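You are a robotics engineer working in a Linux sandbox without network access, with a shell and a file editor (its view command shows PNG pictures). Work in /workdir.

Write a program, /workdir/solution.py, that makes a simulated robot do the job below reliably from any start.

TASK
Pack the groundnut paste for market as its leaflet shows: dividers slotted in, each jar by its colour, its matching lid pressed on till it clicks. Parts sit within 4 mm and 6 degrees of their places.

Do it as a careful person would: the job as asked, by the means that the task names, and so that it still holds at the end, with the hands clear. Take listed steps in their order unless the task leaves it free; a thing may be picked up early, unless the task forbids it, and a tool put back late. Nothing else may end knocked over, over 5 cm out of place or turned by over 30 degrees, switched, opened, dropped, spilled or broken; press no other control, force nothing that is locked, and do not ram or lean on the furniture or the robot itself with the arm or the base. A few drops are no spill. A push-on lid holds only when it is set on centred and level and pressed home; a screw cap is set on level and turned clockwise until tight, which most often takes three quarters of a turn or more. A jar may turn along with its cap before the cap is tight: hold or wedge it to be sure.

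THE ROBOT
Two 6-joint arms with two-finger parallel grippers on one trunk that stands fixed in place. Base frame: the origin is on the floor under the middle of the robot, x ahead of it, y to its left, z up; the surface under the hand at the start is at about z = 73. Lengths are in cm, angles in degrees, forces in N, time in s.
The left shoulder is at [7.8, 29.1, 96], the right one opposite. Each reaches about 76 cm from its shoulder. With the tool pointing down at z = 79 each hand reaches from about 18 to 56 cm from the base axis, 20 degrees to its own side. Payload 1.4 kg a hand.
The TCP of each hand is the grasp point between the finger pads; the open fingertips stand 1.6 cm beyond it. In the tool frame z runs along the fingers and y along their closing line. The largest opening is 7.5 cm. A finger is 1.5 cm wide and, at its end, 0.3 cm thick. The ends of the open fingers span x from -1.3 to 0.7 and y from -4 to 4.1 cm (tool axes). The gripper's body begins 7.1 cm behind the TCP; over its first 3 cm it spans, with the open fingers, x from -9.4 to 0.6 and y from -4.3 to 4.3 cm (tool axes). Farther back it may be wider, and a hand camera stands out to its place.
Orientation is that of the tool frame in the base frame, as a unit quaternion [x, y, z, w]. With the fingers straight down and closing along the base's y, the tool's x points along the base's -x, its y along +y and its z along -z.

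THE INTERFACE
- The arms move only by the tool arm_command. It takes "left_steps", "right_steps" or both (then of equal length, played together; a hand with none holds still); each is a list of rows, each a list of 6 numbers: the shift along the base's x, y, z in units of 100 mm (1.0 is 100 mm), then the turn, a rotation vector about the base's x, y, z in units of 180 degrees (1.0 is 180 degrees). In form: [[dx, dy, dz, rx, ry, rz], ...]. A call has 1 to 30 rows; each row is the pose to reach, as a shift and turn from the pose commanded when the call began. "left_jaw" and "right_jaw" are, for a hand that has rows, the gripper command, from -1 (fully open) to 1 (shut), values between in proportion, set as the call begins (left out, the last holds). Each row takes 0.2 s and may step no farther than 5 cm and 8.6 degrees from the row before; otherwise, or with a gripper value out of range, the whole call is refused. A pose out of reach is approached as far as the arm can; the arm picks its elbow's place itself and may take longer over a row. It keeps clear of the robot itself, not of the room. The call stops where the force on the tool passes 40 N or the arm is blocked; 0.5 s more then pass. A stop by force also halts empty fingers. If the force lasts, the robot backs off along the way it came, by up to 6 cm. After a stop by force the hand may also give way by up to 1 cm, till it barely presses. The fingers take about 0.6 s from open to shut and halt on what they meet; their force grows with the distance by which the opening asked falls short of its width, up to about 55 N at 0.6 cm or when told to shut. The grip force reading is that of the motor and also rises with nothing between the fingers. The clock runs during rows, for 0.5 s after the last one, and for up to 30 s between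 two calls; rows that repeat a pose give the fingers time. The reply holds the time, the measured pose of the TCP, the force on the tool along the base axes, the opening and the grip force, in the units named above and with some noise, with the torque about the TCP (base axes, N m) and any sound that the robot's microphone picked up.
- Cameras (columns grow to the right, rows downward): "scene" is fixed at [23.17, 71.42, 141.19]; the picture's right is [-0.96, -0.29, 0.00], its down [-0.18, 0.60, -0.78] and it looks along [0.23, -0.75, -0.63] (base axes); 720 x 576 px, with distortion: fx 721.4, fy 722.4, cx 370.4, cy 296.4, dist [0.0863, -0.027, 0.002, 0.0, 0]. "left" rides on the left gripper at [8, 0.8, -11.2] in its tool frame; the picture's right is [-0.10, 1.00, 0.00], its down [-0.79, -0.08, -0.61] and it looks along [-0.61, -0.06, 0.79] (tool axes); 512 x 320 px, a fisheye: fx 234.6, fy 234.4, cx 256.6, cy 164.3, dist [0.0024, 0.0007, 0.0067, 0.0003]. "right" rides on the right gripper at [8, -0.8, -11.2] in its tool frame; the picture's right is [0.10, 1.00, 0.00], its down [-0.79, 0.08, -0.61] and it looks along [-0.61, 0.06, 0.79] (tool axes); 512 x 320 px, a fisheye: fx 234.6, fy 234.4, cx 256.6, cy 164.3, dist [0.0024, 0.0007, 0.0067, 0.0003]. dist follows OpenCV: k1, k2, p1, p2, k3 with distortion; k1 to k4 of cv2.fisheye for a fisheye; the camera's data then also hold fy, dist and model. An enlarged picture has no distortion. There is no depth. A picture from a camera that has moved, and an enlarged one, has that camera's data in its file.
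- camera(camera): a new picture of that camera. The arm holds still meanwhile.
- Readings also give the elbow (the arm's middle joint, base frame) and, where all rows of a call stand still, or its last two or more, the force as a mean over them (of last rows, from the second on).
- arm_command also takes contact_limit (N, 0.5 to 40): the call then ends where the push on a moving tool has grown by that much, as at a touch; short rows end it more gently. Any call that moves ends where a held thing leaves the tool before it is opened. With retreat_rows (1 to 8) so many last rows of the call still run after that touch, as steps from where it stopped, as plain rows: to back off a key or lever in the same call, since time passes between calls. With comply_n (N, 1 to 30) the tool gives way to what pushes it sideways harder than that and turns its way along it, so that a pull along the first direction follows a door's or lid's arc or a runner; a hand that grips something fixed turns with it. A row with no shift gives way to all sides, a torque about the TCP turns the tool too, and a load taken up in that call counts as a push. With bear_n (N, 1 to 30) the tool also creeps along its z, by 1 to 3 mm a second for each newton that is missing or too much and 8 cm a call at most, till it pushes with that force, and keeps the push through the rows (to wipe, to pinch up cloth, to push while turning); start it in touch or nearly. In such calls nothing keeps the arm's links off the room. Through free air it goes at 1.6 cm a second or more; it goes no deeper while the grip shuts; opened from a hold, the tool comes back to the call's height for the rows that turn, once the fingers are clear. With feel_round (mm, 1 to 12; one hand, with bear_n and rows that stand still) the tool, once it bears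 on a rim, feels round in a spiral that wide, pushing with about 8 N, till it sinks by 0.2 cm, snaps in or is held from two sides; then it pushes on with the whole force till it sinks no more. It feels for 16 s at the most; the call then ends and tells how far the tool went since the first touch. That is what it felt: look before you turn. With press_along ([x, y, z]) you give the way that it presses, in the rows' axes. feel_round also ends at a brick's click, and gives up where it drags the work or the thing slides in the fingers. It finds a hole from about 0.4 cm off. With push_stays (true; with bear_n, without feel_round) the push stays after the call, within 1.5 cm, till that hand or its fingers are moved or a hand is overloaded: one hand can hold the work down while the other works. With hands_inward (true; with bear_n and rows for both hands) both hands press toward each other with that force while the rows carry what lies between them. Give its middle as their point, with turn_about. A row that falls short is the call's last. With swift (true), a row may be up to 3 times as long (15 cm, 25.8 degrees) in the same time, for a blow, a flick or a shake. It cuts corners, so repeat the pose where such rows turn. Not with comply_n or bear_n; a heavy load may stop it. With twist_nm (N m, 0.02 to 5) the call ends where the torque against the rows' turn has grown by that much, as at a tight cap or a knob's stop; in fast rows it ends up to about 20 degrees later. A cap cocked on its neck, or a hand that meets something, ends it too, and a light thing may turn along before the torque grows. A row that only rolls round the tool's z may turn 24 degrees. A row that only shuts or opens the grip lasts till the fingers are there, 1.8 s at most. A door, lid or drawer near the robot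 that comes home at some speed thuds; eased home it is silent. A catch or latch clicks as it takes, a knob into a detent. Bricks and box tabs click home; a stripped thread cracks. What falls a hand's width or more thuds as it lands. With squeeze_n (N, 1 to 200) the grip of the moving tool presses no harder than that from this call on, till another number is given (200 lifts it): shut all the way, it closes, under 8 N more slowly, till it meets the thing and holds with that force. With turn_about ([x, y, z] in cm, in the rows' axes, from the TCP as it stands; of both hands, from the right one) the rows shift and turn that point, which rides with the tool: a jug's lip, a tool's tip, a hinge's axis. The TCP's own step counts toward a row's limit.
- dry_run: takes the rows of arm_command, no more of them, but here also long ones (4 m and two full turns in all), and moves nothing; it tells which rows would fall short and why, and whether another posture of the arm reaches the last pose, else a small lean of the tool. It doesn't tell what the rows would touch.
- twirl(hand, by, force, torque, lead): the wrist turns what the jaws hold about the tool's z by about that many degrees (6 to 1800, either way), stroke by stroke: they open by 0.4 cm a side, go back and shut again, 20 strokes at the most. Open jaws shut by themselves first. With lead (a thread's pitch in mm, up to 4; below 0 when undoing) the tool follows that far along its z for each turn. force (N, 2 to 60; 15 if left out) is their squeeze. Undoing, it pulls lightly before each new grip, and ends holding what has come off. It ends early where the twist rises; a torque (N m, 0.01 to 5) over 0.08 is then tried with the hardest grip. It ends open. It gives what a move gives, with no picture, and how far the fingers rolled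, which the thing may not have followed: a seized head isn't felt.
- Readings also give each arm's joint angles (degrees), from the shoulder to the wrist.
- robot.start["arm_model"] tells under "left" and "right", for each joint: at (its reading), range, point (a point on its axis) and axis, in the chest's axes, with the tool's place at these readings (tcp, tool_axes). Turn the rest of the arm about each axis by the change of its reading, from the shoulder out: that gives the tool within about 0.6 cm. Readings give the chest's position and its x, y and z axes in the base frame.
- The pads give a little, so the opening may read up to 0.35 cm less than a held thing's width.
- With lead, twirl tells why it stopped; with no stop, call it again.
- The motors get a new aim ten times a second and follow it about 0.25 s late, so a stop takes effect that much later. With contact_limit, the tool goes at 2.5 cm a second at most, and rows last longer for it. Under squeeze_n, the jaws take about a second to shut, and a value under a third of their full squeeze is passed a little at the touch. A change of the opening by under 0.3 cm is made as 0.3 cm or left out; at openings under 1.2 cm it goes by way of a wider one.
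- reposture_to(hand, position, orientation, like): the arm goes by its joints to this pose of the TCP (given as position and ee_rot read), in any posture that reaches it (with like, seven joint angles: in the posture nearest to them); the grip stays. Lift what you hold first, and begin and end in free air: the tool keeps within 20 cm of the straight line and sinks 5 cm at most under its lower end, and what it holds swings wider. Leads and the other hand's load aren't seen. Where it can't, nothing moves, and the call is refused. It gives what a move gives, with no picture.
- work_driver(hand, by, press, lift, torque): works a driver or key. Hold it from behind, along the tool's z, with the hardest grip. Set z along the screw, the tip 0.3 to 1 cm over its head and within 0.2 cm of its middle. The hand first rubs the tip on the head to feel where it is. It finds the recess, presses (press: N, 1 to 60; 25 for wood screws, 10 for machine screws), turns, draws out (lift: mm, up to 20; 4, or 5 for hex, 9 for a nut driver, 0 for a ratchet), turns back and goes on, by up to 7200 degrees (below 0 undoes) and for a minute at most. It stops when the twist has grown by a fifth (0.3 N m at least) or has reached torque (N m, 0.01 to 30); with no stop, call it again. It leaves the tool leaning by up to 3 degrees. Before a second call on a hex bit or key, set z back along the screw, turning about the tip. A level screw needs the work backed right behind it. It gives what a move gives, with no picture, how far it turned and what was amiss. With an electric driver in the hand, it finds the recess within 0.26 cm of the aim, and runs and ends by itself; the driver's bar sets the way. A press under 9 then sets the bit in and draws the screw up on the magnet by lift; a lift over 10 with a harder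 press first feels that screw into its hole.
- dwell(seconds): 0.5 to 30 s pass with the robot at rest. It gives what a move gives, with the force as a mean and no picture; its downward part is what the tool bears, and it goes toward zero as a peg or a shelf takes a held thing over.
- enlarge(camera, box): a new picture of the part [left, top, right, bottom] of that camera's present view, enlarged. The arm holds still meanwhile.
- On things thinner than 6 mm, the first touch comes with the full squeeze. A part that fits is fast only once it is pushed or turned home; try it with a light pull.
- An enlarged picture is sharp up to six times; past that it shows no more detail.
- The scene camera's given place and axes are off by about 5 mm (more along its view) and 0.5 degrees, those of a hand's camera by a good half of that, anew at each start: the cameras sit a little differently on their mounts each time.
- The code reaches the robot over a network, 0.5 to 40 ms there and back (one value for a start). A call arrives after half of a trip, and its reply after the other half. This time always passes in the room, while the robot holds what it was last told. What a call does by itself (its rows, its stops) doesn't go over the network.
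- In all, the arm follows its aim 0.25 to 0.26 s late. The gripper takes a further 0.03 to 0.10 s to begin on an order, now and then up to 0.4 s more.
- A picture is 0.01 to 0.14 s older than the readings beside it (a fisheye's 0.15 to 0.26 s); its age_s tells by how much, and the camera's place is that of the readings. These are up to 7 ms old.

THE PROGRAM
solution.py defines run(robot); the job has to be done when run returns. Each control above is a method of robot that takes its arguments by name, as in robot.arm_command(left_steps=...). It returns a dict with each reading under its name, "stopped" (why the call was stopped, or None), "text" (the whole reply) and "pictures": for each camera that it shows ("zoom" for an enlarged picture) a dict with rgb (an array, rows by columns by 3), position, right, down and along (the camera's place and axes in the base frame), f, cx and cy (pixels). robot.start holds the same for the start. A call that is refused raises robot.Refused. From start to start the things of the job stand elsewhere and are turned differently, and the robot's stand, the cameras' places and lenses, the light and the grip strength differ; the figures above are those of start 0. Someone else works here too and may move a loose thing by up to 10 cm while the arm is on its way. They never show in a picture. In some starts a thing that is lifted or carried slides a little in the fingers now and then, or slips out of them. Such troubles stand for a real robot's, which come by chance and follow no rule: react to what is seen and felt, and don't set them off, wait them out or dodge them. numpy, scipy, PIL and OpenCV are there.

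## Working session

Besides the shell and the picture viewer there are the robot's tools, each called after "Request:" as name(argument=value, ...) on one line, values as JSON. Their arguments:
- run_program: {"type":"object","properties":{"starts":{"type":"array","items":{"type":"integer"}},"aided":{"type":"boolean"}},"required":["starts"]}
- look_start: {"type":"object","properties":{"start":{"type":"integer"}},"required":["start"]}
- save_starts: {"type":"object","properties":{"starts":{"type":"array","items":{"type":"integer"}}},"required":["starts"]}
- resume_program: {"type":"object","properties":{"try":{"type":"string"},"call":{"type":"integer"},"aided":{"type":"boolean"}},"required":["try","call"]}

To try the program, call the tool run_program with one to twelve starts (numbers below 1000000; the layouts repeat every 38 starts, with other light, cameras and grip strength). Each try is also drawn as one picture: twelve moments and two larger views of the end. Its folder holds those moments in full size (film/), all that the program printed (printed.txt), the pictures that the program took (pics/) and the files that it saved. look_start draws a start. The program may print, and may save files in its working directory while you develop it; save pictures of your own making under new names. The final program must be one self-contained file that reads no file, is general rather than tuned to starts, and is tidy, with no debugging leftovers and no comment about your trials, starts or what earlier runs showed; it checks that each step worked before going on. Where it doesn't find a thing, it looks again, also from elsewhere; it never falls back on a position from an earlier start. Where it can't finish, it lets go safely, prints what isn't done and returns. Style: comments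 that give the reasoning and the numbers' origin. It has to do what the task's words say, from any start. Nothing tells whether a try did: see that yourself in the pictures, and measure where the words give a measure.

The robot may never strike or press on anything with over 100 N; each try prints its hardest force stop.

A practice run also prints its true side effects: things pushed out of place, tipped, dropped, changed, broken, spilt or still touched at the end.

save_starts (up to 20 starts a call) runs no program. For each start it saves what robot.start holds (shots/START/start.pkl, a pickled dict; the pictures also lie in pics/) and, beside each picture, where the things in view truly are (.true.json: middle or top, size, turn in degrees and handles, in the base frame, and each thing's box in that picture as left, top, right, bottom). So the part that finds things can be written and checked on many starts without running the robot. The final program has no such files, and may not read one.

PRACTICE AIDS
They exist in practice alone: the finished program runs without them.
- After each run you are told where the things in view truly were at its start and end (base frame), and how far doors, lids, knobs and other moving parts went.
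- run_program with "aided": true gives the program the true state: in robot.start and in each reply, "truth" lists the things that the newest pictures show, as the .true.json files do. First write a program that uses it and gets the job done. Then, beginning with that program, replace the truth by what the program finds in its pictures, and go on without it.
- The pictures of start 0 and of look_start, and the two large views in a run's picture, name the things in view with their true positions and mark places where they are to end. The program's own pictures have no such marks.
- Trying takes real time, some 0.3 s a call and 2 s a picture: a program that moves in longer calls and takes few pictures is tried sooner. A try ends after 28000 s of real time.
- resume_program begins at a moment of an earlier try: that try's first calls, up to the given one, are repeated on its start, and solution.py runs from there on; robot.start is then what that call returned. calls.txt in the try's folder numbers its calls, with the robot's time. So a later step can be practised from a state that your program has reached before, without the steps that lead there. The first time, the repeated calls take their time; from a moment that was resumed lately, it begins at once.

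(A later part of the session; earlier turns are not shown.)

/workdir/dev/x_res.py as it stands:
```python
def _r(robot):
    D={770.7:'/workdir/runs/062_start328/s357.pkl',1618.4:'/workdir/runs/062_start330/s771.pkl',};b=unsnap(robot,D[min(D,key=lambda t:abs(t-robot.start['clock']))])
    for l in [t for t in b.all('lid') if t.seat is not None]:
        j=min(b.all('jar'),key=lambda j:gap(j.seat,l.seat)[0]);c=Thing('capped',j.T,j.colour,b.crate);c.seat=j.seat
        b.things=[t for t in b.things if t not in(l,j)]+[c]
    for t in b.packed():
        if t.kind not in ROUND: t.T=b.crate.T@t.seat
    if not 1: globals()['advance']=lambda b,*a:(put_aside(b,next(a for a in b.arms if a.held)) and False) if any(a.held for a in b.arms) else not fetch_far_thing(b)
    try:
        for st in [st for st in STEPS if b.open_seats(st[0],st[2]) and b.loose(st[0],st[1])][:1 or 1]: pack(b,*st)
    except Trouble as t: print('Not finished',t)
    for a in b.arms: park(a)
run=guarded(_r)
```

```bash
cd /workdir/dev; ls /workdir/runs/064_start330 | head -30; tail -30 /workdir/runs/064_start330/log.txt | cut -c1-220; cat res.sh; cat mk.sh
```

```text
L776.pkl
L779.pkl
L782.pkl
L786.pkl
L789.pkl
L792.pkl
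L795.pkl
L798.pkl
L801.pkl
L805.pkl
L810.pkl
L813.pkl
L816.pkl
L819.pkl
L823.pkl
L827.pkl
L834.pkl
L839.pkl
L842.pkl
L845.pkl
L849.pkl
L853.pkl
L862.pkl
L865.pkl
L868.pkl
L872.pkl
L876.pkl
L879.pkl
L882.pkl
L885.pkl
    [52] crate0 score 0.79 n 388 z 1.1 [-0.23  0.03  0.15  0.16  0.05 -0.05]
    [53] held red lid score 0.75 n 44 z 0.3 [ 0.   -0.22  0.   -0.   -0.    0.01]
     misfit [-0.14 -0.14  1.68 -0.14 -0.14  1.68] 0.5 TRUE [-0.22 -0.23  1.7 ] tilt 2 dz 0.2 EST [-0.14 -0.14  1.68] 882
    [54] crate0 score 0.80 n 345 z 0.6 [-0.1  -0.15  0.09  0.04 -0.03 -0.06]
    [55] held red lid score 0.68 n 45 z 0.2 [ 0.   -0.11  0.   -0.   -0.01  0.01]
     misfit [-0.04  0.05  0.26 -0.04  0.05  0.26] 0.1 TRUE [-0.09  0.04  0.3 ] tilt 1 dz 0.1 EST [-0.04  0.05  0.26] 885
    [56] crate0 score 0.80 n 377 z 0.8 [-0.26  0.07 -0.22 -0.02 -0.01 -0.  ]
    [57] red lid score 0.82 n 60 z 0.9 [-0.29 -0.45  0.   -0.13  0.03 -0.1 ]
  lid [-0.11 -0.05  0.16] 0.767213879886122
  SOUND/STOP ['heard: snap'] None 1877.1 call 892
  press 20 [3.3, -0.7, -0.9] [-0.09  0.02  0.04]
    [58] crate0 score 0.80 n 369 z 0.4 [-0.16  0.02 -0.07 -0.03 -0.   -0.03]
  DONE red lid 1882.5
    [59] crate0 score 0.84 n 401 z 1.9 [ 0.01 -0.09 -0.07 -0.39  0.09  0.02]
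    [60] crate0 score 0.82 n 314 z 2.4 [-0.13  0.67 -0.25 -0.35  0.03 -0.05]
    [61] crate0 score 0.85 n 426 z 1.4 [-0.05 -0.07 -0.04 -0.22 -0.1  -0.1 ]
    [62] yellow jar score 0.60 n 320 z 0.4 [ 0.04  0.12  0.    0.01 -0.01  0.02]
    [63] yellow jar score 0.66 n 232 z 0.4 [-0.03  0.04  0.    0.05 -0.03 -0.02]
    [64] yellow jar score 0.65 n 224 z 0.7 [-0.02 -0.07  0.   -0.09  0.02  0.05]
    [65] lid of red jar with its lid score 0.00 n 0 z 0.0 [0. 0. 0. 0. 0. 0.]
PRINT Trouble: the red jar with its lid is not where it was.
TROUBLE the red jar with its lid is not where it was [('<genexpr>', 2826), ('advance', 2779), ('straighten', 2742), ('inspect', 1589)] call 908
    [66] crate0 score 0.85 n 407 z 0.6 [ 0.01 -0.18  0.07  0.03  0.04  0.08]
    [67] crate0 score 0.81 n 334 z 1.7 [-0.09  0.6  -0.08 -0.16  0.05  0.02]
    [68] crate0 score 0.87 n 441 z 0.7 [-0.08 -0.01  0.05 -0.01 -0.03 -0.12]
    [69] red jar with its lid score 0.51 n 8 z 1.1 [ 0.27 -0.18  0.    0.14 -0.14  1.61]
  places red jar with its lid 0.7c3(65,-3)
PRINT FAILED ValueError('matmul: Input operand 0 does not have enough dimensions (has 0, gufunc core with signature (n?,k),(k,m?)->(n?,m?) requires 1)') [('_r', 3000), ('pack', 2826), ('<genexpr>', 2826), ('advance', 276
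JUDGE 12  l1/-0 s0/-0 s1/-0 j2/0 j2/0 j3/0 j1/0 j3/0 j4/0! l3/-0 l1/-0 l4/-0!
END calls 977 clock 2009.1 real 1170 cpu 37
#!/bin/bash
# res.sh nsteps run_start:call ... : build a solution that resumes from the snapshot whose clock matches; nsteps 0 = fetching only
N=$1; shift; D=""
for x in "$@"; do r=${x%:*}; c=${x#*:}; t=$(sed -n "${c}p" /workdir/runs/$r/calls.txt | cut -d' ' -f2); D="$D$t:'/workdir/runs/$r/s$c.pkl',"; done
cat > /workdir/dev/x_res.py <<F
def _r(robot):
    D={$D};b=unsnap(robot,D[min(D,key=lambda t:abs(t-robot.start['clock']))])
    for l in [t for t in b.all('lid') if t.seat is not None]:
        j=min(b.all('jar'),key=lambda j:gap(j.seat,l.seat)[0]);c=Thing('capped',j.T,j.colour,b.crate);c.seat=j.seat
        b.things=[t for t in b.things if t not in(l,j)]+[c]
    for t in b.packed():
        if t.kind not in ROUND: t.T=b.crate.T@t.seat
    if not $N: globals()['advance']=lambda b,*a:(put_aside(b,next(a for a in b.arms if a.held)) and False) if any(a.held for a in b.arms) else not fetch_far_thing(b)
    try:
        for st in [st for st in STEPS if b.open_seats(st[0],st[2]) and b.loose(st[0],st[1])][:$N or 1]: pack(b,*st)
    except Trouble as t: print('Not finished',t)
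    for a in b.arms: park(a)
run=guarded(_r)
F
/workdir/dev/mk.sh dbg.py x_res.py
#!/bin/bash
cd /workdir/dev; cat src/*.py "$@" > ../solution.py; python3 -m py_compile ../solution.py
```

```bash
cd /workdir/dev; cat src/60_plan.py; cat dbg.py
```

```text
# ---------------------------------------------------------------------------
# Choosing grasps
# ---------------------------------------------------------------------------

# Per kind: the height of the fingertips over its foot, its width there, and the
# openings to take it and to let it go in the crate.
TIP, WIDTH, TAKE, LEAVE = ({kind: numbers[i] for kind, numbers in {
    "long": (1.6, BOARD, 3.6, 1.8),
    "short": (1.6, BOARD, 3.6, 1.8),
    "jar": (3.9, 2 * JAR_R, FULL_OPENING, 6.1),
    "inverted": (3.9, 2 * JAR_R, FULL_OPENING, FULL_OPENING),
    "fallen": (1.4, 2 * JAR_R, FULL_OPENING, FULL_OPENING),
    "lid": (0.45, 2 * LID_R, FULL_OPENING, 6.2),
    "capped": (LID_SEAT + 0.45, 2 * LID_R, 6.6, 6.2),
    "wall": (2.4, WALL + LINER, 3.0, 2.2),
}.items()} for i in range(4))
# Where along a divider it may be taken; a short one has the long one under its middle.
# For a fallen jar this is how far to one side: beside a wall, a finger may roll it into the middle.
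# For a standing one it is how much higher: with the fingers on its neck, the camera may clear the crate.
ALONG = {"long": (0.0, -5.0, -7.0), "short": (-2.6,), "fallen": (0.0, -0.7, 0.7, -1.4, 1.4, -1.9, 1.9), "jar": (0.0, 1.2)}
# A lean adds reach, but lowers the camera behind the fingers toward the table. Leaning back keeps it off the slab.
TILTS = (-22, -12, -3, 5, 12, 19, 26, 32, 37, 41, 45, 49, 53, 57, 61, 65)
# To turn a jar by a right angle, the hand has to lean far one way and then the other.
TURNING_TILTS = (-44, -36, -28, -20, -12, 20, 28, 36, 44, 52)
RELAY_COST = 1.4


@functools.cache
def hand_points(opening):
    """Balls that cover a hand, in tool axes: centres and radii. The first 72 are the fingers."""
    levels = np.array([(1.55, -0.4, 0.25), (0.6, -1.3, 0.45), (-0.35, -2.2, 0.6), (-1.3, -3.1, 0.8),
                       (-3.3, -5.6, 1.6), (-5.3, -8.0, 2.4)])
    balls = [(x, s * (opening / 2 + y), z, 0.1 if z > -2 else 0.4) for s in (-1, 1) for z, back, thick in levels
             for x in (0.65, (0.65 + back) / 2, back) for y in (0, thick)]
    half = max(3.7, opening / 2 + 2.0)
    balls += [(x, y, z, 0.6) for x in (0.9, -4.2, -9.4) for y in np.linspace(-half, half, 5) for z in (-6.4, -10)]
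    balls += [(4, 0, -11.5, 1.2), (8.2, -0.8, -11.5, 2.0), (8.2, 0.8, -11.5, 2.0), (-4.4, 0, -15, 4.0)]
    return np.array(balls)[:, :3], np.array(balls)[:, 3]


def fingertip(R):
    """The lowest point of shut fingers whose axes are R, in those axes."""
    points = hand_points(0)[0][:72]
    heights = points @ R[2]
    return points[heights < heights.min() + 0.01].mean(0)


def distance(points, things):
    """How far each point lies from the nearest of the things."""
    gaps = np.full(len(points), np.inf)
    for thing in things:
        local = apply(inv(thing.T), points)
        for solid in thing.hull:
            gaps = np.minimum(gaps, solid.distance(local))
    return gaps


def berth(points, radii):
    """The least gap between these balls and the robot's slab or its shoulders."""
    slab = (points[:, ::2] - (SLAB_X, SLAB_Z)).max(1)
    shoulders = norm(abs(points[:, :2]) - shoulder(1)[:2], axis=1) - SHOULDER_R
    return (np.minimum(slab, shoulders) - radii).min()


def room(points, radii, things):
    """The least gap between these balls and the things, the table or the robot."""
    return min((np.minimum(distance(points, things), points[:, 2] - TABLE) - radii).min(), berth(points, radii))


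def trespass(bench, points, radii, y):
    """How far these balls stand out sideways beyond where the job's things are, and a thing at y.

    The neighbours' things, which the map lacks, stand as little as 4.5 cm beyond the outermost.
    """
    sides = np.r_[bench.zone[:, 1], y]
    return max(0, (points[:, 1] + radii).max() - sides.max() - 4, sides.min() - 4 - (points[:, 1] - radii).min())


def blind(arm, tool, T):
    """Whether the slab hides a thing at T from the camera of a hand at this pose."""
    eye = (tool @ arm.mount)[:3, 3]
    return SLAB_MASK.hit(eye, unit(T[None, :3, 3] + UP - eye))[0][0] < np.inf


class Hold:
    """How a hand has a thing at one place. Its key is what a carry keeps; see `all_keys`."""

    def __init__(self, kind, key, heading, cost=np.inf):
        self.kind, self.key, self.heading, self.cost = kind, key, heading, cost
        self.arm, self.tilt, self.along = key[:3]

    def tool(self, T):
        """The tool's pose for the thing standing at T."""
        heading = self.heading
        if self.kind not in ROUND:
            heading += (yaw_of(T) - heading + 45) % 90 - 45
        # A lying jar is pinched on the hand's side of its middle, where the hand will be above it once it stands.
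        if self.kind == "fallen":
            R, back = attitude(heading, self.tilt), 1.1 * np.sign(self.tilt) * abs(cos(heading - yaw_of(T)))
            return pose(apply(T, UP * (JAR_R - 0.3)) + turn(2, heading) @ (-back, self.along, 0) - R @ PINCH, R)
        # The pinch lies 0.8 cm beyond the TCP, and the fingertips' corner is their lowest point.
        spot = apply(T, UP * TIP[self.kind]) + UP * (1.55 * cos(self.tilt) + 0.65 * sin(abs(self.tilt)))
        spot += self.along * (UP if self.kind == "jar" else toward(heading))
        return pose(spot - toward(heading) * 0.8 * sin(self.tilt), attitude(heading, self.tilt))


def all_keys(arms, kind):
    """The arm, its lean, the place along the thing and, on a fallen jar, the heading counted from its mouth."""
    keys = list(itertools.product(arms, TURNING_TILTS if kind in UPSET else TILTS, ALONG.get(kind, (0.0,))))
    if kind == "fallen":
        # It is short enough to be taken by its ends, too.
        return [(*key, facing) for key in keys for facing in range(0, 360, 180 if key[2] else 90)]
    # The neck is only worth it for a hand that lies flat.
    return [key for key in keys if not (kind == "jar" and key[2] and key[1] < 41)]


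def best_holds(bench, thing, T, opening, keys=None):
    """For each key, the cheapest hold of the thing at T."""
    points, radii = hand_points(opening)
    # A thing may have been seen a few millimetres too low.
    T = raised(T, max(0, TABLE - T[2, 3]))
    others = [other for other in bench.things if other is not thing and norm(other.T[:2, 3] - T[:2, 3]) < 45]
    itself, best = Thing(thing.kind, T, thing.colour), {}
    for key in all_keys(bench.arms, thing.kind) if keys is None else keys:
        arm, tilt, along, *facing = key
        outward = bearing(T[:3, 3] - shoulder(arm.side))
        headings = outward + np.arange(-90, 91, 10) if thing.kind in ROUND else yaw_of(T) + np.array(facing or (0, 180))
        ranked = []
        for heading in headings:
            hold = Hold(thing.kind, key, heading)
            tool = hold.tool(T)
            slack = min(arm.slack(tool), arm.slack(raised(tool, 7)))
            if slack > 0:
                # From a lean of 28 degrees on, the camera looks too flat to judge distance well; a lid's seat needs that most.
                flatness = max(0, tilt - 28) / (4 if T[2, 3] > TABLE + RIM else 10)
                strain = abs(tilt - 15) / 25 + flatness + abs(along) / (15 if thing.kind in LENGTH else 1.1)
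                ranked.append((strain + abs(wrap(heading - outward)) / 120 + max(0, 15 - slack) / 6, hold, tool))
        for strain, hold, tool in sorted(ranked, key=lambda entry: entry[0]):
            if key in best and strain >= best[key].cost:
                break
            placed = apply(tool, points)
            free = min(room(placed[:72], radii[:72], others) + 0.3, room(placed[72:], radii[72:], others + [itself]))
            # The robot shuns its own body by its readings, which may be 2 cm off.
            hold.cost = (strain + 3 * max(0, 0.6 - free) + max(0, 2 - berth(placed, radii))
                         + 0.6 * trespass(bench, placed, radii, T[1, 3])
                         + 1.5 * (blind(arm, tool, T) + bench.failed(tool, points)))
            if free > 0.1 and (key not in best or hold.cost < best[key].cost):
                best[key] = hold
    return best


def opening_for(thing):
    """Among the jars in the crate there is no room to open fully."""
    return TAKE["capped" if thing.carrier and thing.kind in ROUND else thing.kind]


def easiest(holds):
    return min(holds.values(), key=lambda hold: hold.cost)


def cheapest(takes, leaves):
    """The best carry between two places, as (cost, hold to take, hold to leave)."""
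    pairs = [(takes[key].cost + leaves[key].cost, takes[key], leaves[key]) for key in takes if key in leaves]
    return min(pairs, key=lambda pair: pair[0], default=(np.inf, None, None))


def free_spots(bench, thing):
    """Places among the job's things with room to set a jar or lid down, the handiest for both arms first."""
    points, fence = GROUND[::4, ::4].reshape(-1, 3), ConvexHull(bench.zone).equations
    points = points[((points[:, :2] @ fence[:, :2].T + fence[:, 2]).max(1) < 0)
                    & (distance(points + UP, [other for other in bench.things if other is not thing]) > JAR_R + 2.2)]
    while len(points):
        spot = points[norm(points[:, :2] - (42, 0), axis=1).argmin()]
        points = points[norm(points - spot, axis=1) > 5]
        yield flat(*spot)


def relay(bench, thing, takes, leaves=None):
    """The best spot on the table at which to change the hold: (cost, hold to take, hold to leave, spot).

    With no seat to go on to, the spot has to suit a time when the crate is full.
    """
    ways = [(np.inf, None, None, None)]
    with bench.only(bench.things + ([] if leaves else [Thing("load", bench.crate.T)])):
        for spot in itertools.islice(free_spots(bench, thing), 14):
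            halfway = best_holds(bench, thing, spot, FULL_OPENING)
            cost, first, second = cheapest(takes, halfway)
            if first:
                # Setting down on the bare table needs little care.
                cost -= 0.7 * second.cost
                ways.append((cost + (cheapest(halfway, leaves)[0] if leaves else easiest(halfway).cost), first, second, spot))
            if sum(way[0] < np.inf for way in ways) == 4:
                break
    return min(ways, key=lambda way: way[0])


def route(bench, thing, takes, leaves):
    """The best next carry toward a seat: (hold to take, hold to leave, spot on the table or None for the seat)."""
    cost, first, second = cheapest(takes, leaves)
    if thing.kind in ROUND and leaves and cost > easiest(takes).cost + easiest(leaves).cost + RELAY_COST + 0.5:
        detour, *way = relay(bench, thing, takes, leaves)
        if detour + RELAY_COST < cost:
            return way
    if not first:
        raise Trouble(f"no hold of the {thing} reaches its place")
    return first, second, None

# ---- development only
np.set_printoptions(precision=2,suppress=True,linewidth=200)
import pickle,sys,time,traceback,re
_N=[0];_LOG=[];_B=[];_OUT=open('log.txt','w');_T0=time.time()
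def _overlay(view,bodies,others):
    im=np.clip(view.rgb[:,:,::-1],0,255).astype('uint8').copy()
    o=Outline(view,bodies,others)
    if len(o.points):
        px,n,l,_=o.linearise(np.eye(4),np.zeros(3))
        for p,nn,ll,c in zip(px,n,l,o.coloured):
            t=np.array([-nn[1],nn[0]])*min(ll*.15,2)
            cv2.line(im,tuple(((p-t)*16).astype(int)),tuple(((p+t)*16).astype(int)),(0,255,0) if c else (255,255,0),1,16,4)
    return im
def log(*a): print(*a,file=_OUT,flush=True)
_print=print
def print(*a,**k):
    _print(*a,**k)
    if 'file' not in k: _print('PRINT',*a,file=_OUT,flush=True)
def note(*a):
    if len(a)>1 and isinstance(a[1],Fit):
        f=a[1]
        if a[0].startswith('find'): return
        _N[0]+=1
        log(f'    [{_N[0]}] {a[0]} score {f.score:.2f} n {f.count} z {norm(f.z):.1f}',f.spread@f.z)
        im=_overlay(f.views[-1],[(f.motion@T,s) for T,s in f.bodies],f.others)
        cv2.putText(im,f'{_N[0]} {a[0]} {f.score:.2f}',(3,14),0,.5,(0,255,0),1)
        cv2.imwrite(f'f{_N[0]:04d}.jpg',im,[1,80])
    elif a[0]=='calibrated': log('calibrated',a[1].name,a[1].offsets,a[2].state[12:],'mount',(inv(a[1].given_mount)@a[1].mount)[:3,3])
    elif a[0]=='map':
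        log('map',' '.join(f'{t}({t.T[0,3]:.0f},{t.T[1,3]:.0f})' for t in a[1].things));snap(a[1])
    elif a[0]=='inspect':
        b=a[1];L=_truth();C=[flat(*t['centre'][:2],t['foot_top_z'][0],t['yaw']) for t in L if 'crate' in t['name']];o=''
        for t in b.packed():
            if t.kind in ROUND:
                o+=f" {t.kind[0]}{(misfit(t,b.crate.T@t.seat)[0]*10).round().astype(int)}"
                if C: o+=str(min((apply(inv(C[0]@t.seat),q['centre'])[:2]*10 for q in L if 'paste jar' in q['name']),key=norm).round().astype(int))
        log('INSPECT',re.sub(r'\[ ','[',re.sub(' +',' ',o)))
    elif a[0]=='places': _B[1:]=[a]
    elif a[0]=='trouble':
        tb=traceback.extract_tb(a[1].__traceback__);log('TROUBLE',a[1],[(x.name,x.lineno) for x in tb][-4:],'call',_B[0].robot.n)
    elif a[0]=='   misfit': log(' ',*a,_true_misfit(sys._getframe(1).f_locals['self']),_B[0].robot.n)
    elif a[0]=='PLAN': log(*a,'call',_B[0].robot.n);snap(_B[0])
    else: log(' ',*a)
_locate=locate
def locate(*a):
    try: return _locate(*a)
    finally: log('  places',_B[-1][1],' '.join(f'{w:.1f}{n}({p[0]:.0f},{p[1]:.0f})' for w,n,p in _B[-1][2][:5]))
_play=Arm.play
def _p(self,path,opening=None,**o):
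    try:_play(self,path,opening,**o)
    finally:
        r=self.reply;t=r['text']
        _LOG.append((self.side,self.rest.copy(),self.joints.copy(),r[self.name+'_wrist_force'],r[self.name+'_ft_torque'],r['clock'],len(path),bool(self.held)))
        snd=[l for l in t.split('\n') if 'heard' in l.lower()]
        if snd or r['stopped']: log('  SOUND/STOP',snd,r['stopped'],r['clock'],'call',self.robot.n)
Arm.play=_p
class Proxy:
    def __init__(s,r): s.r=r;s.n=0;s.start=r.start;s.Refused=r.Refused;s.truth=None
    def __getattr__(s,k):
        f=getattr(s.r,k)
        def g(**a):
            s.n+=1;r=f(**a);s.truth=r.get('truth') or s.truth;return r
        return g
_init=Bench.__init__
def _i(self,robot): _init(self,robot);_B[:1]=[self]
Bench.__init__=_i
def snap(b,prefix='s',**extra):
    T=b.things;ix=lambda t:None if t is None else T.index(t)
    seats=[s for st in STEPS for s in st[2]]
    d=dict(n=b.robot.n,state=b.state,cov=b.cov,zone=b.zone,home=b.home,fixes=[t.fixes for t in T],things=[(t.kind,t.T,t.colour,ix(t.carrier),next((i for i,s in enumerate(seats) if s is t.seat),None)) for t in T],
      arms=[(a.rest,a.unsure,a.mount,a.given_mount,ix(a.held),a.grip,a.hold and (a.hold.kind,a.hold.tilt,a.hold.along,a.hold.heading)) for a in b.arms])
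    pickle.dump(dict(d,**extra),open(f'{prefix}{b.robot.n}.pkl','wb'))
def unsnap(robot,path):
    d=pickle.load(open(path,'rb'));st=robot.start;seats=[s for x in STEPS for s in x[2]]
    pic=dict(position=(0,0,0),right=(1,0,0),down=(0,1,0),along=(0,0,1),f=1,cx=0,cy=0,rgb=np.zeros((4,4,3)))
    robot.start=dict(st,pictures=dict(left=pic,right=pic));b=Bench(robot);b.state[:]=d['state'];b.cov=d['cov'];b.zone=d['zone'];robot.n=d["n"]
    b.things=[Thing(k,T,c) for k,T,c,_,_ in d['things']];b.crate=b.all('crate')[0]
    b.home=d['home'][0] if isinstance(d['home'],list) else d['home']
    for t,n in zip(b.things,d.get('fixes',[])): t.fixes=n
    for t,(_,_,_,c,s) in zip(b.things,d['things']): t.carrier=None if c is None else b.things[c];t.seat=None if s is None else seats[s]
    for a,(a.rest,a.unsure,a.mount,a.given_mount,h,a.grip,ho) in zip(b.arms,d['arms']):
        a.held=None if h is None else b.things[h];a.hold=ho and Hold(ho[0],(a,ho[1],ho[2]),ho[3])
    return b
def _truth():
    L=_B[0].robot.truth
    return (L['things'] if isinstance(L,dict) else L) or []
_look=Arm.look
def _l(self,wide=False):
    v=_look(self,wide);b=_B[0]
    if len(b.things)>10 and not wide:
        f=sys._getframe(1);snap(b,'L',arm=self.name,joints=v.joints,opening=self.opening,truth=_truth(),who=(f.f_code.co_name,f.f_back.f_code.co_name,f.f_back.f_back.f_code.co_name),pushed=f.f_locals.get('pushed'),N=_N[0])
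    return v
Arm.look=_l
def _true_misfit(s):
    L=_truth();k=s.thing.kind
    C=[flat(*t['centre'][:2],t['foot_top_z'][0],t['yaw']) for t in L if 'crate' in t['name']]
    def near(kind,p): return min((t for t in L if kind in t['name'] and 'rack' not in t['name']),key=lambda t:norm(t['centre']-p),default=None)
    h=(3.1 if k=='capped' else s.thing.height/2);t=near('jar' if k=='capped' else k,apply(s.thing.T,h*UP))
    if not C or not t: return ''
    P=C[0]@s.seat
    if s.jar: P[:3,3]=near('jar',apply(s.jar.T,3.1*UP))['centre']+UP*(LID_SEAT-3.1)
    return f"TRUE {apply(inv(P),t['centre'])-h*UP} tilt {t['tilt']} dz {np.diff(t['foot_top_z'])[0]-2*h:.1f} EST {apply(inv(s.place)@s.thing.T,h*UP)-h*UP}"
def judge(robot):
    if not robot.truth: return
    b=_B[0];a=b.arms[1]
    try: list(lookouts(b,[a],[(10,0,0)]))
    except Exception as e: log('judge',e)
    L=robot.truth;L=L['things'] if isinstance(L,dict) else L
    C=[flat(*t['centre'][:2],TABLE,t['yaw']) for t in L if 'crate' in t['name']]
    if not C: return log('JUDGE no crate')
    o='';n=0
    for t in L:
        k=[k for k in('long','short','lid','jar') if k in t['name']]
        if not k or 'rack' in t['name']: continue
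        k=k[0];p=apply(inv(C[0]),t['centre'])-UP*{'jar':JAR_H,'lid':LID_H}.get(k,BOARD_H)/2
        e=min((p-s[:3,3] for st in STEPS if st[0]==k for s in st[2]),key=norm,default=np.ones(3)*9)
        if norm(e)<3: n+=1;o+=f' {k[0]}{norm(e[:2])*10:.0f}/{e[2]*10:.0f}'+('!' if norm(e)>.37 else '')
    log("JUDGE",n,o);park(a)
def guarded(f):
    def run(robot):
        robot=Proxy(robot)
        try: f(robot)
        except Exception as e:
            tb=traceback.extract_tb(e.__traceback__);print('FAILED',repr(e),[(x.name,x.lineno) for x in tb][-5:])
        judge(robot)
        pickle.dump(_LOG,open('log.pkl','wb'));log('END calls',robot.n,'clock',_LOG[-1][5] if _LOG else 0,'real',round(time.time()-_T0),'cpu',round(time.process_time()))
    return run
run=guarded(run)
```

```bash
cd /workdir/runs/064_start330; python3 -c "
import cv2,numpy as np
cv2.imwrite('/workdir/dev/v.png',np.hstack([cv2.resize(cv2.imread(f'f{n:04d}.jpg'),None,fx=.6,fy=.6) for n in (59,60,61)]))"
```

```text
(no output)
```

View /workdir/dev/v.png

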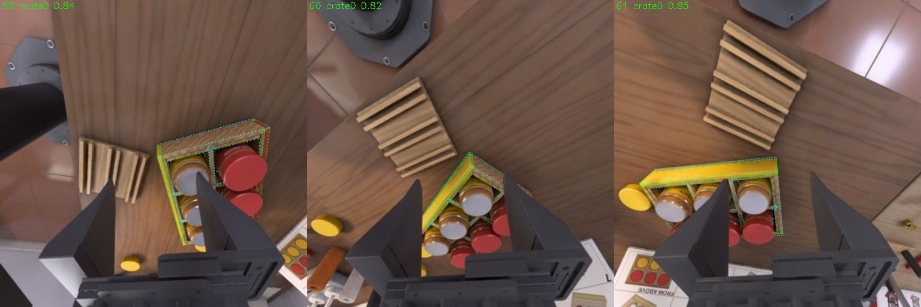

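```bash
cd /workdir/runs; for d in 062_* 058_*; do echo -n "$d: "; grep -h "lid of" $d/log.txt | sed 's/.* n \([0-9]*\) .*/\1/' | sort -n | head -4 | tr '\n' ' '; echo -n " | "; grep -h -A7 "crate0" $d/log.txt >/dev/null; grep "^map" $d/log.txt | cut -c5-20; done
```

```text
062_start306: 112 114 114 116  | crate(56,-10) le
062_start311: 106 110 114 115  | crate(56,-9) lea
062_start313: 104 106 108 110  | crate(56,1) leaf
062_start317: 102 107 111 111  | crate(55,6) leaf
062_start319: 43 46 57 58  | crate(61,-1) lea
062_start322: 109 112 112 116  | crate(55,8) leaf
062_start328:  | crate(60,5) leaf
062_start329: 14 34 68 69  | crate(59,-3) lea
062_start330:  | crate(62,5) leaf
062_start335: 87 98 99 102  | crate(57,6) leaf
062_start337: 47 62 103 103  | crate(60,7) leaf
062_start340: 112 123 127 128  | crate(55,-5) lea
058_start230: 110 114 115 123  | crate(56,-10) le
058_start241: 94 98 98 99  | crate(55,6) leaf
058_start243: 34 34 37 39  | crate(61,-1) lea
058_start246: 103 112 122 124  | crate(55,8) leaf
058_start250: 107 108 114 115  | crate(42,-4) lea
058_start252: 65 70 73 75  | crate(60,5) leaf
058_start253: 104 104 106 108  | crate(59,-3) lea
058_start254: 42 46 68 96  | crate(62,5) leaf
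058_start259: 108 111 115 119  | crate(57,5) leaf
058_start261: 98 99 101 113  | crate(61,7) leaf
058_start264: 107 124 127 129  | crate(55,-5) lea
058_start265: 124 124 126 131  | crate(48,6) leaf
```

```bash
cd /workdir/dev; cat src/85_fetch.py src/87_upset.py
```

```text
# ---------------------------------------------------------------------------
# Bringing near what stands too far
# ---------------------------------------------------------------------------

# The costs of holds that lean by about 37, 48 and 53 degrees. Beyond the first, the camera looks too flat
# to find a slot; beyond the second, to judge a grasp well; at the third it all but touches the table.
HARD_SLOT, HARD_TAKE, FLAT_TAKE = 2.2, 6.0, 8.0
NO_HOLD = 20.0
# Nothing may end over 5 cm from where it stood.
MOST_SHIFT = 4.2
# Where the crate's walls are whole, between the slots.
WALLS = ([flat(x, s * (CRATE_Y - WIDTH["wall"] / 2), 0) for x in (-CELL_X, 0, CELL_X) for s in (-1, 1)]
         + [flat(s * (CRATE_X - WIDTH["wall"] / 2), y, 0, 90) for y in (-CELL_Y, CELL_Y) for s in (-1, 1)])


def effort(bench, thing, T, opening, keys=None):
    return min((hold.cost for hold in best_holds(bench, thing, T, opening, keys).values()), default=NO_HOLD)


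def slot_effort(bench, T):
    """The cost of the hardest divider still to go in, were the crate at T."""
    costs, held = [], {arm.held: arm.hold for arm in bench.arms}
    for kind, _, seats in STEPS[:2]:
        for divider, seat in zip(bench.loose(kind), bench.open_seats(kind, seats)):
            # The crate must not bar the way to the rack either, even if the map is 1 cm off.
            with bench.imagine(bench.crate, shifted(T, unit((divider.T - T)[:3, 3]))):
                keys = best_holds(bench, divider, divider.T, TAKE[kind])
            with bench.imagine(bench.crate, T):
                keys = [held[divider].key] if divider in held else best_holds(bench, divider, divider.T, TAKE[kind], keys)
                costs.append(effort(bench, divider, T @ seat, LEAVE[kind], keys))
    return max(costs)


def later_effort(bench, thing, T):
    """The cost of taking a jar or lid at T once the other jars are all in the crate."""
    with bench.only([other for other in bench.things if other.kind != "jar"] + [Thing("load", bench.crate.T)]):
        return effort(bench, thing, T, FULL_OPENING)


def footprint(thing):
    """Points that cover a thing's foot, 1 cm up."""
    x, y, _ = np.max([solid.corners for solid in thing.hull], axis=(0, 1))
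    return apply(thing.T, [JAR_R * toward(a) + UP for a in range(0, 360, 30)] if thing.kind in ROUND
                 else list(itertools.product(np.linspace(-x, x, 15), np.linspace(-y, y, 11), [1])))


def way_is_free(bench, thing, goal):
    """Whether a thing can slide there with all that stands in it. Jars and lids need 1 cm to spare, for the fingers."""
    family = bench.family(thing)
    foot = apply(inv(thing.T), np.vstack([footprint(member) for member in family]))
    swept = np.vstack([apply(between(thing.T, goal, t), foot) for t in np.linspace(0.3, 1, 8)])
    return all(distance(swept, [other]).min() > (1 if other.kind in ROUND else 0.3)
               for other in bench.things if other not in family)


def wall_hold(bench, goal):
    """The best hold of one of the crate's walls that also works at the goal: (wall, hold)."""
    ways, keys = [(np.inf, None, None)], [(arm, tilt, 0.0) for arm in bench.arms if not arm.held for tilt in TILTS]
    for place in WALLS:
        wall = Thing("wall", bench.crate.T @ place, carrier=bench.crate)
        takes = best_holds(bench, wall, wall.T, TAKE["wall"], keys)
        with bench.imagine(bench.crate, goal):
            leaves = best_holds(bench, wall, goal @ place, LEAVE["wall"], list(takes))
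        cost, first, second = cheapest(takes, leaves)
        if first and abs(wrap(first.heading - second.heading)) < 45:
            ways.append((cost, wall, first))
    return min(ways, key=lambda way: way[0])[1:]


def crate_goals(bench):
    """Where the crate can slide to, turned by up to 24 degrees from how it stood at first: (cost, goal)."""
    for length, angle, yaw in itertools.product((1.5, 3, MOST_SHIFT), range(90, 271, 20), range(-24, 25, 8)):
        goal = shifted(bench.home, length * toward(angle)) @ flat(0, 0, 0, yaw)
        shift, turning = gap(bench.crate.T, goal)
        if (shift > 1 or turning > 4) and way_is_free(bench, bench.crate, goal):
            yield length / 20 + abs(yaw) / 60, goal


def slide(bench, handle, hold, goal):
    """Slides the crate by a wall, or the rack by a divider."""
    arm, carrier = hold.arm, handle.carrier
    note("PLAN", "shift " + carrier.kind, (goal - carrier.T)[:2, 3], np.array([wrap(yaw_of(goal) - yaw_of(carrier.T))]), hold.arm.name, hold.tilt)
    motion = goal @ inv(upright(carrier.T))
    grip(bench, handle, hold)
    try:
        handle.carrier = carrier
        carrier.fixes += 1
        arm.ease(motion @ arm.aim, pace=0.3, fade=8, free=False)
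    finally:
        bench.move(carrier, motion @ carrier.T)
        let_go(arm, LEAVE[handle.kind])


def shift_crate(bench, goals):
    """Slides the crate to the first of these goals that a hand can bring it to. Tells whether there was one."""
    for goal in goals:
        wall, hold = wall_hold(bench, goal)
        if hold:
            with bench.only(bench.things + [wall]):
                slide(bench, wall, hold, goal)
            bench.put_crate(goal)
            bench.loosen_crate(1.0, 4.0)
            bench.sight_crate(overhead(bench, hold.arm, bench.crate), hold.arm)
            note("DONE", gap(upright(bench.crate.T), goal))
            return True
    return False


def shift_rack(bench):
    """Slides the rack once, if it stands too close to the robot, or to a crate that has to come nearer.

    Tells whether it did.
    """
    rack, = bench.all("rack")
    dividers = bench.family(rack)[1:]
    if rack.fixes or not dividers:
        return False
    if rack.T[0, 3] < SLAB_X + 15:
        # The map may be 1.5 cm off.
        with bench.imagine(rack, shifted(rack.T, -1.5 * toward(0))):
            needed = any(effort(bench, divider, divider.T, TAKE[divider.kind]) == NO_HOLD for divider in dividers)
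        angles = 0, 20, -20
    else:
        # An open hand needs 4 cm beside a divider.
        needed = (distance(footprint(bench.crate), dividers).min() < MOST_SHIFT + 4
                  and slot_effort(bench, upright(bench.crate.T)) > HARD_SLOT)
        angles = 180, 160, 200, 140, 220
    if not needed:
        return False
    goals = [shifted(upright(rack.T), MOST_SHIFT * toward(angle)) for angle in angles]
    ways = [(divider, hold) for divider in dividers for hold in best_holds(bench, divider, divider.T, TAKE[divider.kind]).values()]
    if not ways:
        return False
    divider, hold = min(ways, key=lambda way: way[1].cost)
    slide(bench, divider, hold, next((goal for goal in goals if way_is_free(bench, rack, goal)), goals[0]))
    bench.sight([hold.arm.look()], rack, 0.6)
    note("DONE", rack.T[:2, 3])
    return True


def fetch_far_crate(bench):
    """A hand can lean along a divider only, which adds little reach across it. Tells whether the crate was moved."""
    now = slot_effort(bench, upright(bench.crate.T))
    if now < HARD_SLOT:
        return False
    ranked = sorted(((cost + slot_effort(bench, goal), goal) for cost, goal in crate_goals(bench)), key=lambda entry: entry[0])
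    note("hardest", now, [round(cost, 1) for cost, _ in ranked[:3]])
    return shift_crate(bench, [goal for cost, goal in ranked if cost < now - 0.5])


def shove(arm, tool, tip, way, length):
    """Pushes with the fingertips from this pose on, and tells how far they got.

    The full crate slides at about 5 N, and each newton too much sends the soft arm
    half a centimetre too far. So the force is raised only while the fingers lag.
    """
    gone, aim, force = 0, 0, 2
    while gone < length - 0.3 and force < 16 and aim < length + 1:
        step, more = (min(1, length - gone), 0) if gone > aim - 0.5 else (0, 1)
        arm.bear([(shifted(tool, (aim + t * step) * way), force + t * more) for t in np.linspace(0.1, 1, 12)], tip, swing=0.6, way=way)
        gone, aim, force = (apply(arm.tool, tip) - apply(tool, tip)) @ way, aim + step, force + more
        note("push", round(aim, 2), force, (apply(arm.tool, tip) - apply(tool, tip)), round(gone, 2))
    return max(0, gone)


def push_back(bench):
    """Setting things in walks the crate toward the robot, so once full it may have to be pushed back. Tells whether it was.

    Shut fingers push on the middle of a wall; at a lean of 43 degrees their backs lie flat against it.
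    """
    crate, now, tip = bench.crate, upright(bench.crate.T), (-0.4, 0, 1.55)
    away = (bench.home - now)[:3, 3]
    if bench.all("lid") or norm(away) < MOST_SHIFT + 0.2 or crate.fixes > 6:
        return False
    way, half = max(((s * now[:3, i], half) for i, half in enumerate((CRATE_X, CRATE_Y)) for s in (-1, 1)),
                    key=lambda wall: wall[0] @ away)
    # It is left 3.5 cm short of where it stood, so that the far jars stay in reach for their last check.
    length, ways = way @ away - np.sqrt(max(0, 3.5 ** 2 - norm(np.cross(way, away)) ** 2)), []
    for arm, tilt, swing in itertools.product(bench.arms, (43, 47), range(-30, 31, 10)):
        R = attitude(bearing(way) + swing, tilt)
        tool = pose(now[:3, 3] + (RIM - 1.2) * UP - half * way - R @ tip, R)
        slack = min(arm.slack(shifted(tool, shift)) for shift in (-2 * way, 7 * UP, length * way))
        if slack > 0:
            ways.append((abs(swing) / 30 + max(0, 15 - slack) / 6 + crowding(bench, crate, shifted(tool, -2 * way)), arm, tool))
    cost, arm, tool = min(ways, key=lambda entry: entry[0], default=(np.inf, None, None))
    if cost == np.inf:
        return False
    note("PLAN", "push back", away[:2], np.r_[bearing(way), length, cost], arm.name, 43)
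    crate.fixes += 1
    call_up(bench, arm)
    travel(arm, shifted(tool, 4 * UP - 2 * way), opening=0, squeeze_n=20)
    arm.ease(shifted(tool, -1.5 * way), fade=12)
    arm.ease(shifted(tool, -0.3 * way), pace=0.2, fade=4, free=False)
    gone = shove(arm, tool, tip, way, length)
    bench.put_crate(shifted(now, gone * way))
    bench.loosen_crate(1.0, 4.0)
    arm.ease(shifted(tool, (gone - 2) * way + UP), fade=4, free=False)
    arm.ease(shifted(tool, (gone - 2) * way + 7 * UP), pace=0.8, fade=4, free=False)
    arm.jaws(FULL_OPENING)
    bench.sight_crate(overhead(bench, arm, crate), arm)
    note("DONE", (bench.home - upright(crate.T))[:2, 3], wrap(yaw_of(crate.T) - yaw_of(now)))
    return True


def crowding(bench, thing, tool):
    """The cost of how little room a shut hand has that presses on a thing."""
    points, radii = hand_points(0)
    placed = apply(tool, points)
    free = room(placed, radii, [other for other in bench.things if other is not thing])
    if free < 0.4:
        return np.inf
    # Lying so flat, the hand is lower than most of the neighbours' things.
    return 2 * max(0, 1.2 - free) + 3 * trespass(bench, placed, radii + 1, tool[1, 3]) + 1.5 * bench.failed(tool, points)


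def touches(bench, thing, spot):
    """The ways to lay shut fingertips on this spot: (cost, arm and roll, tool pose).

    Rolled on its side the hand can lie much flatter, as its camera is then clear
    of the table; and a finger's flat end draws a thing along, where its corner slips.
    """
    ways = []
    for arm, roll, tilt, swing in itertools.product(bench.arms, (-87, 87), range(36, 73, 4), range(-48, 49, 8)):
        R = attitude(bearing(spot - shoulder(arm.side)) + swing, tilt) @ turn(2, roll)
        tool = pose(spot - R @ fingertip(R), R)
        slack = arm.slack(tool)
        if slack > 0:
            ways.append((abs(tilt - 58) / 12 + abs(swing) / 60 + max(0, 10 - slack) / 6, (arm, roll), tool))
    ways = [(strain + crowding(bench, thing, tool), key, tool) for strain, key, tool in ways]
    return [way for way in ways if way[0] < np.inf]


def stroke(bench, thing, shift):
    """The best way to press on a jar or lid all along a shift: (cost, arm, first tool pose, last tool pose)."""
    top, best = upright(thing.T)[:3, 3] + thing.height * UP, (np.inf, None, None, None)
    # A jar is pressed on the side that trails, which keeps it from toppling. A lid is
    # low enough to be pressed short of its middle, but from 1 cm on it would tip.
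    outward = unit((top - shoulder(nearest_arm(bench, thing).side)) * [1, 1, 0])
    for short, way in [(1.5, unit(shift))] if thing.kind == "jar" else [(short, outward) for short in (0, 0.5, 1.0)]:
        starts = touches(bench, thing, top - short * way)
        ends = touches(bench, thing, top - short * way + shift) if starts else []
        pairs = [(short + (cost + other_cost) / 2 + gap(first, last)[1] / 30, key[0], first, last)
                 for cost, key, first in starts for other_cost, other_key, last in ends if key == other_key]
        for cost, arm, first, last in sorted(pairs, key=lambda pair: pair[0])[:20]:
            if cost < best[0]:
                cost += max(crowding(bench, thing, between(first, last, t)) for t in (0.2, 0.4, 0.6, 0.8))
                best = min(best, (cost, arm, first, last), key=lambda entry: entry[0])
        if best[0] < short + 2:
            break
    return best


def plan_drag(bench, thing):
    """How to drag a jar or lid to where it can be taken: (arm, first tool pose, last tool pose), or None."""
    ranked, best = [], (np.inf, None)
    for length, angle in itertools.product((4, 7, 10, 13), range(80, 281, 20)):
        goal = shifted(thing.T, length * toward(angle))
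        if way_is_free(bench, thing, goal):
            cost = min(later_effort(bench, thing, goal), effort(bench, thing, goal, FULL_OPENING) + RELAY_COST)
            ranked.append((cost + length / 10, length * toward(angle)))
    for cost, shift in sorted(ranked, key=lambda entry: entry[0]):
        if cost > min(FLAT_TAKE + RELAY_COST, best[0] - 1):
            break
        strain, *way = stroke(bench, thing, shift)
        best = min(best, (cost + strain, way), key=lambda entry: entry[0])
    return best[1]


def draw_along(bench, thing, arm, first, last):
    """Presses with 5 N and looks after each centimetre, as fingers that slid to a lid's edge would flip it."""
    tip = fingertip(first[:3, :3])
    # Without dither, which would let the fingers walk over it.
    arm.bear([(first, force) for force in np.linspace(0, 5, 6)], tip, swing=0)
    bench.sight([arm.look()], thing, 0.4, lean=2, lift=0.4)
    lead = thing.T[:3, 3] - apply(arm.tool, tip)
    for part in np.linspace(0, 1, 3 * round(gap(first, last)[0]) + 1)[1:].reshape(-1, 3):
        before = apply(arm.tool, tip)
        arm.bear([(between(first, last, t), 5) for t in part], tip, swing=0)
        thing.T = shifted(thing.T, apply(arm.tool, tip) - before)
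        bench.sight([arm.look()], thing, 0.4, lean=3, lift=0.2)
        slip = norm((thing.T[:3, 3] - apply(arm.tool, tip) - lead)[:2])
        note("slip", round(slip, 2), round(tilt_of(thing.T), 1), apply(arm.tool, tip))
        if slip > 0.7 or tilt_of(thing.T) > 9:
            raise Trouble(f"the {thing} does not follow the fingers")


def drag(bench, thing, arm, first, last):
    """Shut fingertips reach 5 cm farther than a grasp, and draw along what they press on."""
    note("PLAN", "drag", thing.T[:2, 3], (last - first)[:2, 3], arm.name, round(180 - tilt_of(first)), round(180 - tilt_of(last)))
    call_up(bench, arm)
    travel(arm, raised(first, 7), opening=FULL_OPENING)
    mapped = thing.T
    bench.sight([arm.look()], thing, 1.0)
    first, last = (shifted(tool, (thing.T - mapped)[:3, 3] * [1, 1, 0] - 0.3 * UP) for tool in (first, last))
    bench.failures.append(first)
    arm.jaws(0, rows=7, squeeze_n=20)
    arm.ease(raised(first, 1.5), fade=12)
    arm.ease(first, pace=0.15, fade=4, free=False)
    try:
        draw_along(bench, thing, arm, first, last)
        bench.failures.pop()
    finally:
        thing.T = upright(thing.T)
        arm.ease(raised(arm.tool, 7), fade=4, free=False)
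        arm.jaws(FULL_OPENING)
    bench.sight([arm.look()], thing, 1.0)
    note("DONE", thing.T[:2, 3])


def carry_aside(bench, thing, hold):
    note("PLAN", "fetch", thing.T[:2, 3], np.r_[hold.cost], hold.arm.name, hold.tilt)
    take(bench, thing, hold)
    put_aside(bench, hold.arm)


def way_to_fetch(bench, thing, later):
    """A move that makes a thing easier to take than the cost `later`, as a function and its arguments; or None."""
    takes = best_holds(bench, thing, thing.T, FULL_OPENING)
    now = easiest(takes).cost if takes else NO_HOLD
    # A dragged jar may topple, so any hold at all is better for it.
    plan = (now > FLAT_TAKE if thing.kind == "lid" else not takes) and plan_drag(bench, thing)
    if plan:
        return drag, plan
    hold = now < later - 1 and relay(bench, thing, takes)[1]
    return (carry_aside, (hold,)) if hold else None


def ways_made(bench, thing):
    """Places for the crate that would let a hand by to a thing behind it, the farthest from that thing first."""
    def space(goal):
        return distance(thing.T[None, :3, 3] - 4 * toward(0) + UP, [Thing("crate", goal)])[0]

    for _, goal in sorted(crate_goals(bench), key=lambda entry: entry[0] - space(entry[1]))[:12]:
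        with bench.imagine(bench.crate, goal):
            works = way_to_fetch(bench, thing, NO_HOLD) or later_effort(bench, thing, thing.T) < NO_HOLD
        if works:
            yield goal


def fetch_far_thing(bench):
    """Brings near a jar or lid that is too far, or that the full crate would bar. Tells whether it moved anything."""
    barred = []
    for thing in [thing for thing in bench.things if thing.kind in ROUND and not thing.carrier]:
        later = later_effort(bench, thing, thing.T)
        way = later > HARD_TAKE and way_to_fetch(bench, thing, later)
        if way:
            way[0](bench, thing, *way[1])
            return True
        if later == NO_HOLD and distance(thing.T[None, :3, 3] + UP, [bench.crate])[0] < 14:
            barred.append(thing)
    return any(shift_crate(bench, ways_made(bench, thing)) for thing in barred)


# ---------------------------------------------------------------------------
# Standing a dropped jar up again
# ---------------------------------------------------------------------------

# The hand clears the table at these leans, though its wrist seldom lets it lean back far.
LEAVING_TILTS = (-45, -37, -29, -21, -13, 41, 49, 57)


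def size_up(bench, jar):
    """From close above, makes sure how a jar has come to rest, and at which end its mouth is."""
    arm, T = nearest_arm(bench, jar), jar.T
    views, guesses = [overhead(bench, arm, jar, swing) for swing in (-35, 35)], []
    for kind, yaw in (("jar", 0), ("inverted", 0), ("fallen", 0), ("fallen", 180)):
        start = T @ flat(0, 0, 0, yaw)
        fit, _ = best_fit(views, [(start, SHAPES[kind](jar.colour))], bench.bodies(jar), T[:3, 3] + JAR_R * UP,
                          [spread([0, 2, 8 * size], [size, size, 0.4]) for size in (0.8, 1.6)], 0.7)
        note(f"size {kind} {yaw}", fit)
        guesses.append((fit.score * min(1, fit.count / 50), kind, fit.motion @ start))
    score, kind, T = max(guesses, key=lambda guess: guess[0])
    if score < 0.3:
        raise Lost(jar)
    jar.become(kind, T)


def turns_it(key):
    """To stand a fallen jar on its bottom, the fingers have to lean toward that end."""
    _, tilt, _, *facing = key
    return facing in ([], [180 if tilt > 0 else 0])


def lean_left(first, second):
    """By how much the hand's turn from one hold to the other falls short of a right angle."""
    return second.tilt - first.tilt + 90 * np.sign(first.tilt)


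def plan_turn(bench, jar, takes):
    """The best next carry of an upset jar, as (hold to take, hold to leave, spot), or None.

    It is turned by a right angle: from its head to its side, or from its side to its bottom.
    If no hand can do that well from where it lies, it is first laid where and how one can.
    """
    def places(thing):
        return [spot @ flat(0, 0, 0, yaw) for spot in spots for yaw in ((0,) if thing.kind in ROUND else range(0, 360, 30))]

    def best_turn(holds):
        return min(((first.cost + 0.6 * second.cost + abs(lean_left(first, second)) / 10, (first, second, spot))
                    for first in holds.values() if turns_it(first.key) for second, spot in leaves
                    if second.arm is first.arm and abs(lean_left(first, second)) <= MOST_LEAN),
                   key=lambda way: way[0], default=(np.inf, None))

    turned = Thing("jar" if jar.kind == "fallen" else "fallen", jar.T, jar.colour)
    with bench.only([thing for thing in bench.things if thing is not jar]):
        spots = list(itertools.islice(free_spots(bench, jar), 14))
        keys = list(itertools.product(bench.arms, LEAVING_TILTS, [0.0]))
        leaves = [(hold, T) for T in places(turned) for hold in best_holds(bench, turned, T, FULL_OPENING, keys).values()]
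        ways, keys = [best_turn(takes)], [key for key in all_keys(bench.arms, jar.kind) if turns_it(key) and not key[2]]
        for T in places(jar):
            later = best_turn(best_holds(bench, jar, T, FULL_OPENING, keys))[0] + RELAY_COST
            if later < min(way[0] for way in ways):
                cost, first, second = cheapest(takes, best_holds(bench, jar, T, FULL_OPENING, list(takes)))
                ways.append((later + 0.8 * cost, (first, second, T)))
    return min(ways, key=lambda way: way[0])[1]


def turn_over(bench, arm):
    """Sets the upset jar in this hand down again, turned if that can be."""
    jar, plan = arm.held, plan_turn(bench, arm.held, {arm.hold.key: arm.hold})
    if not plan:
        raise Trouble(f"there is no room to put the {jar} down")
    first, second, spot = plan
    note("turn over", jar, second.kind, np.r_[second.heading, second.tilt, lean_left(first, second)], spot[:2, 3], yaw_of(spot))
    if second.kind != jar.kind:
        grips = [arm.grip @ LYING] if jar.kind == "fallen" else [
            arm.grip @ ON_ITS_HEAD @ flat(0, 0, 0, yaw) @ inv(LYING) for yaw in (0, 90, 180, 270)]
        lean = lean_left(first, second)
        arm.hold, arm.grip = second, max(grips, key=lambda grip: attitude(0, second.tilt - lean)[2] @ grip[:3, 2])
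        jar.become(second.kind, arm.tool @ arm.grip)
        spot = leaning(spot, second, lean)
    set_down(bench, second, spot)


def set_right(bench, jar):
    """Does the next thing that an upset jar needs. Tells whether there was room; packing the others makes more."""
    size_up(bench, jar)
    if jar.kind == "jar":
        return True
    takes = best_holds(bench, jar, jar.T, FULL_OPENING)
    plan = takes and plan_turn(bench, jar, takes)
    if plan:
        hold = plan[0]
        note("PLAN", "stand up " + jar.kind, jar.T[:3, 3], np.r_[yaw_of(jar.T), hold.heading, hold.along, hold.cost], hold.arm.name, hold.tilt)
        grip(bench, jar, hold)
        hold.arm.ease(raised(hold.arm.tool, 3), fade=8)
        turn_over(bench, hold.arm)
    return bool(plan)
```

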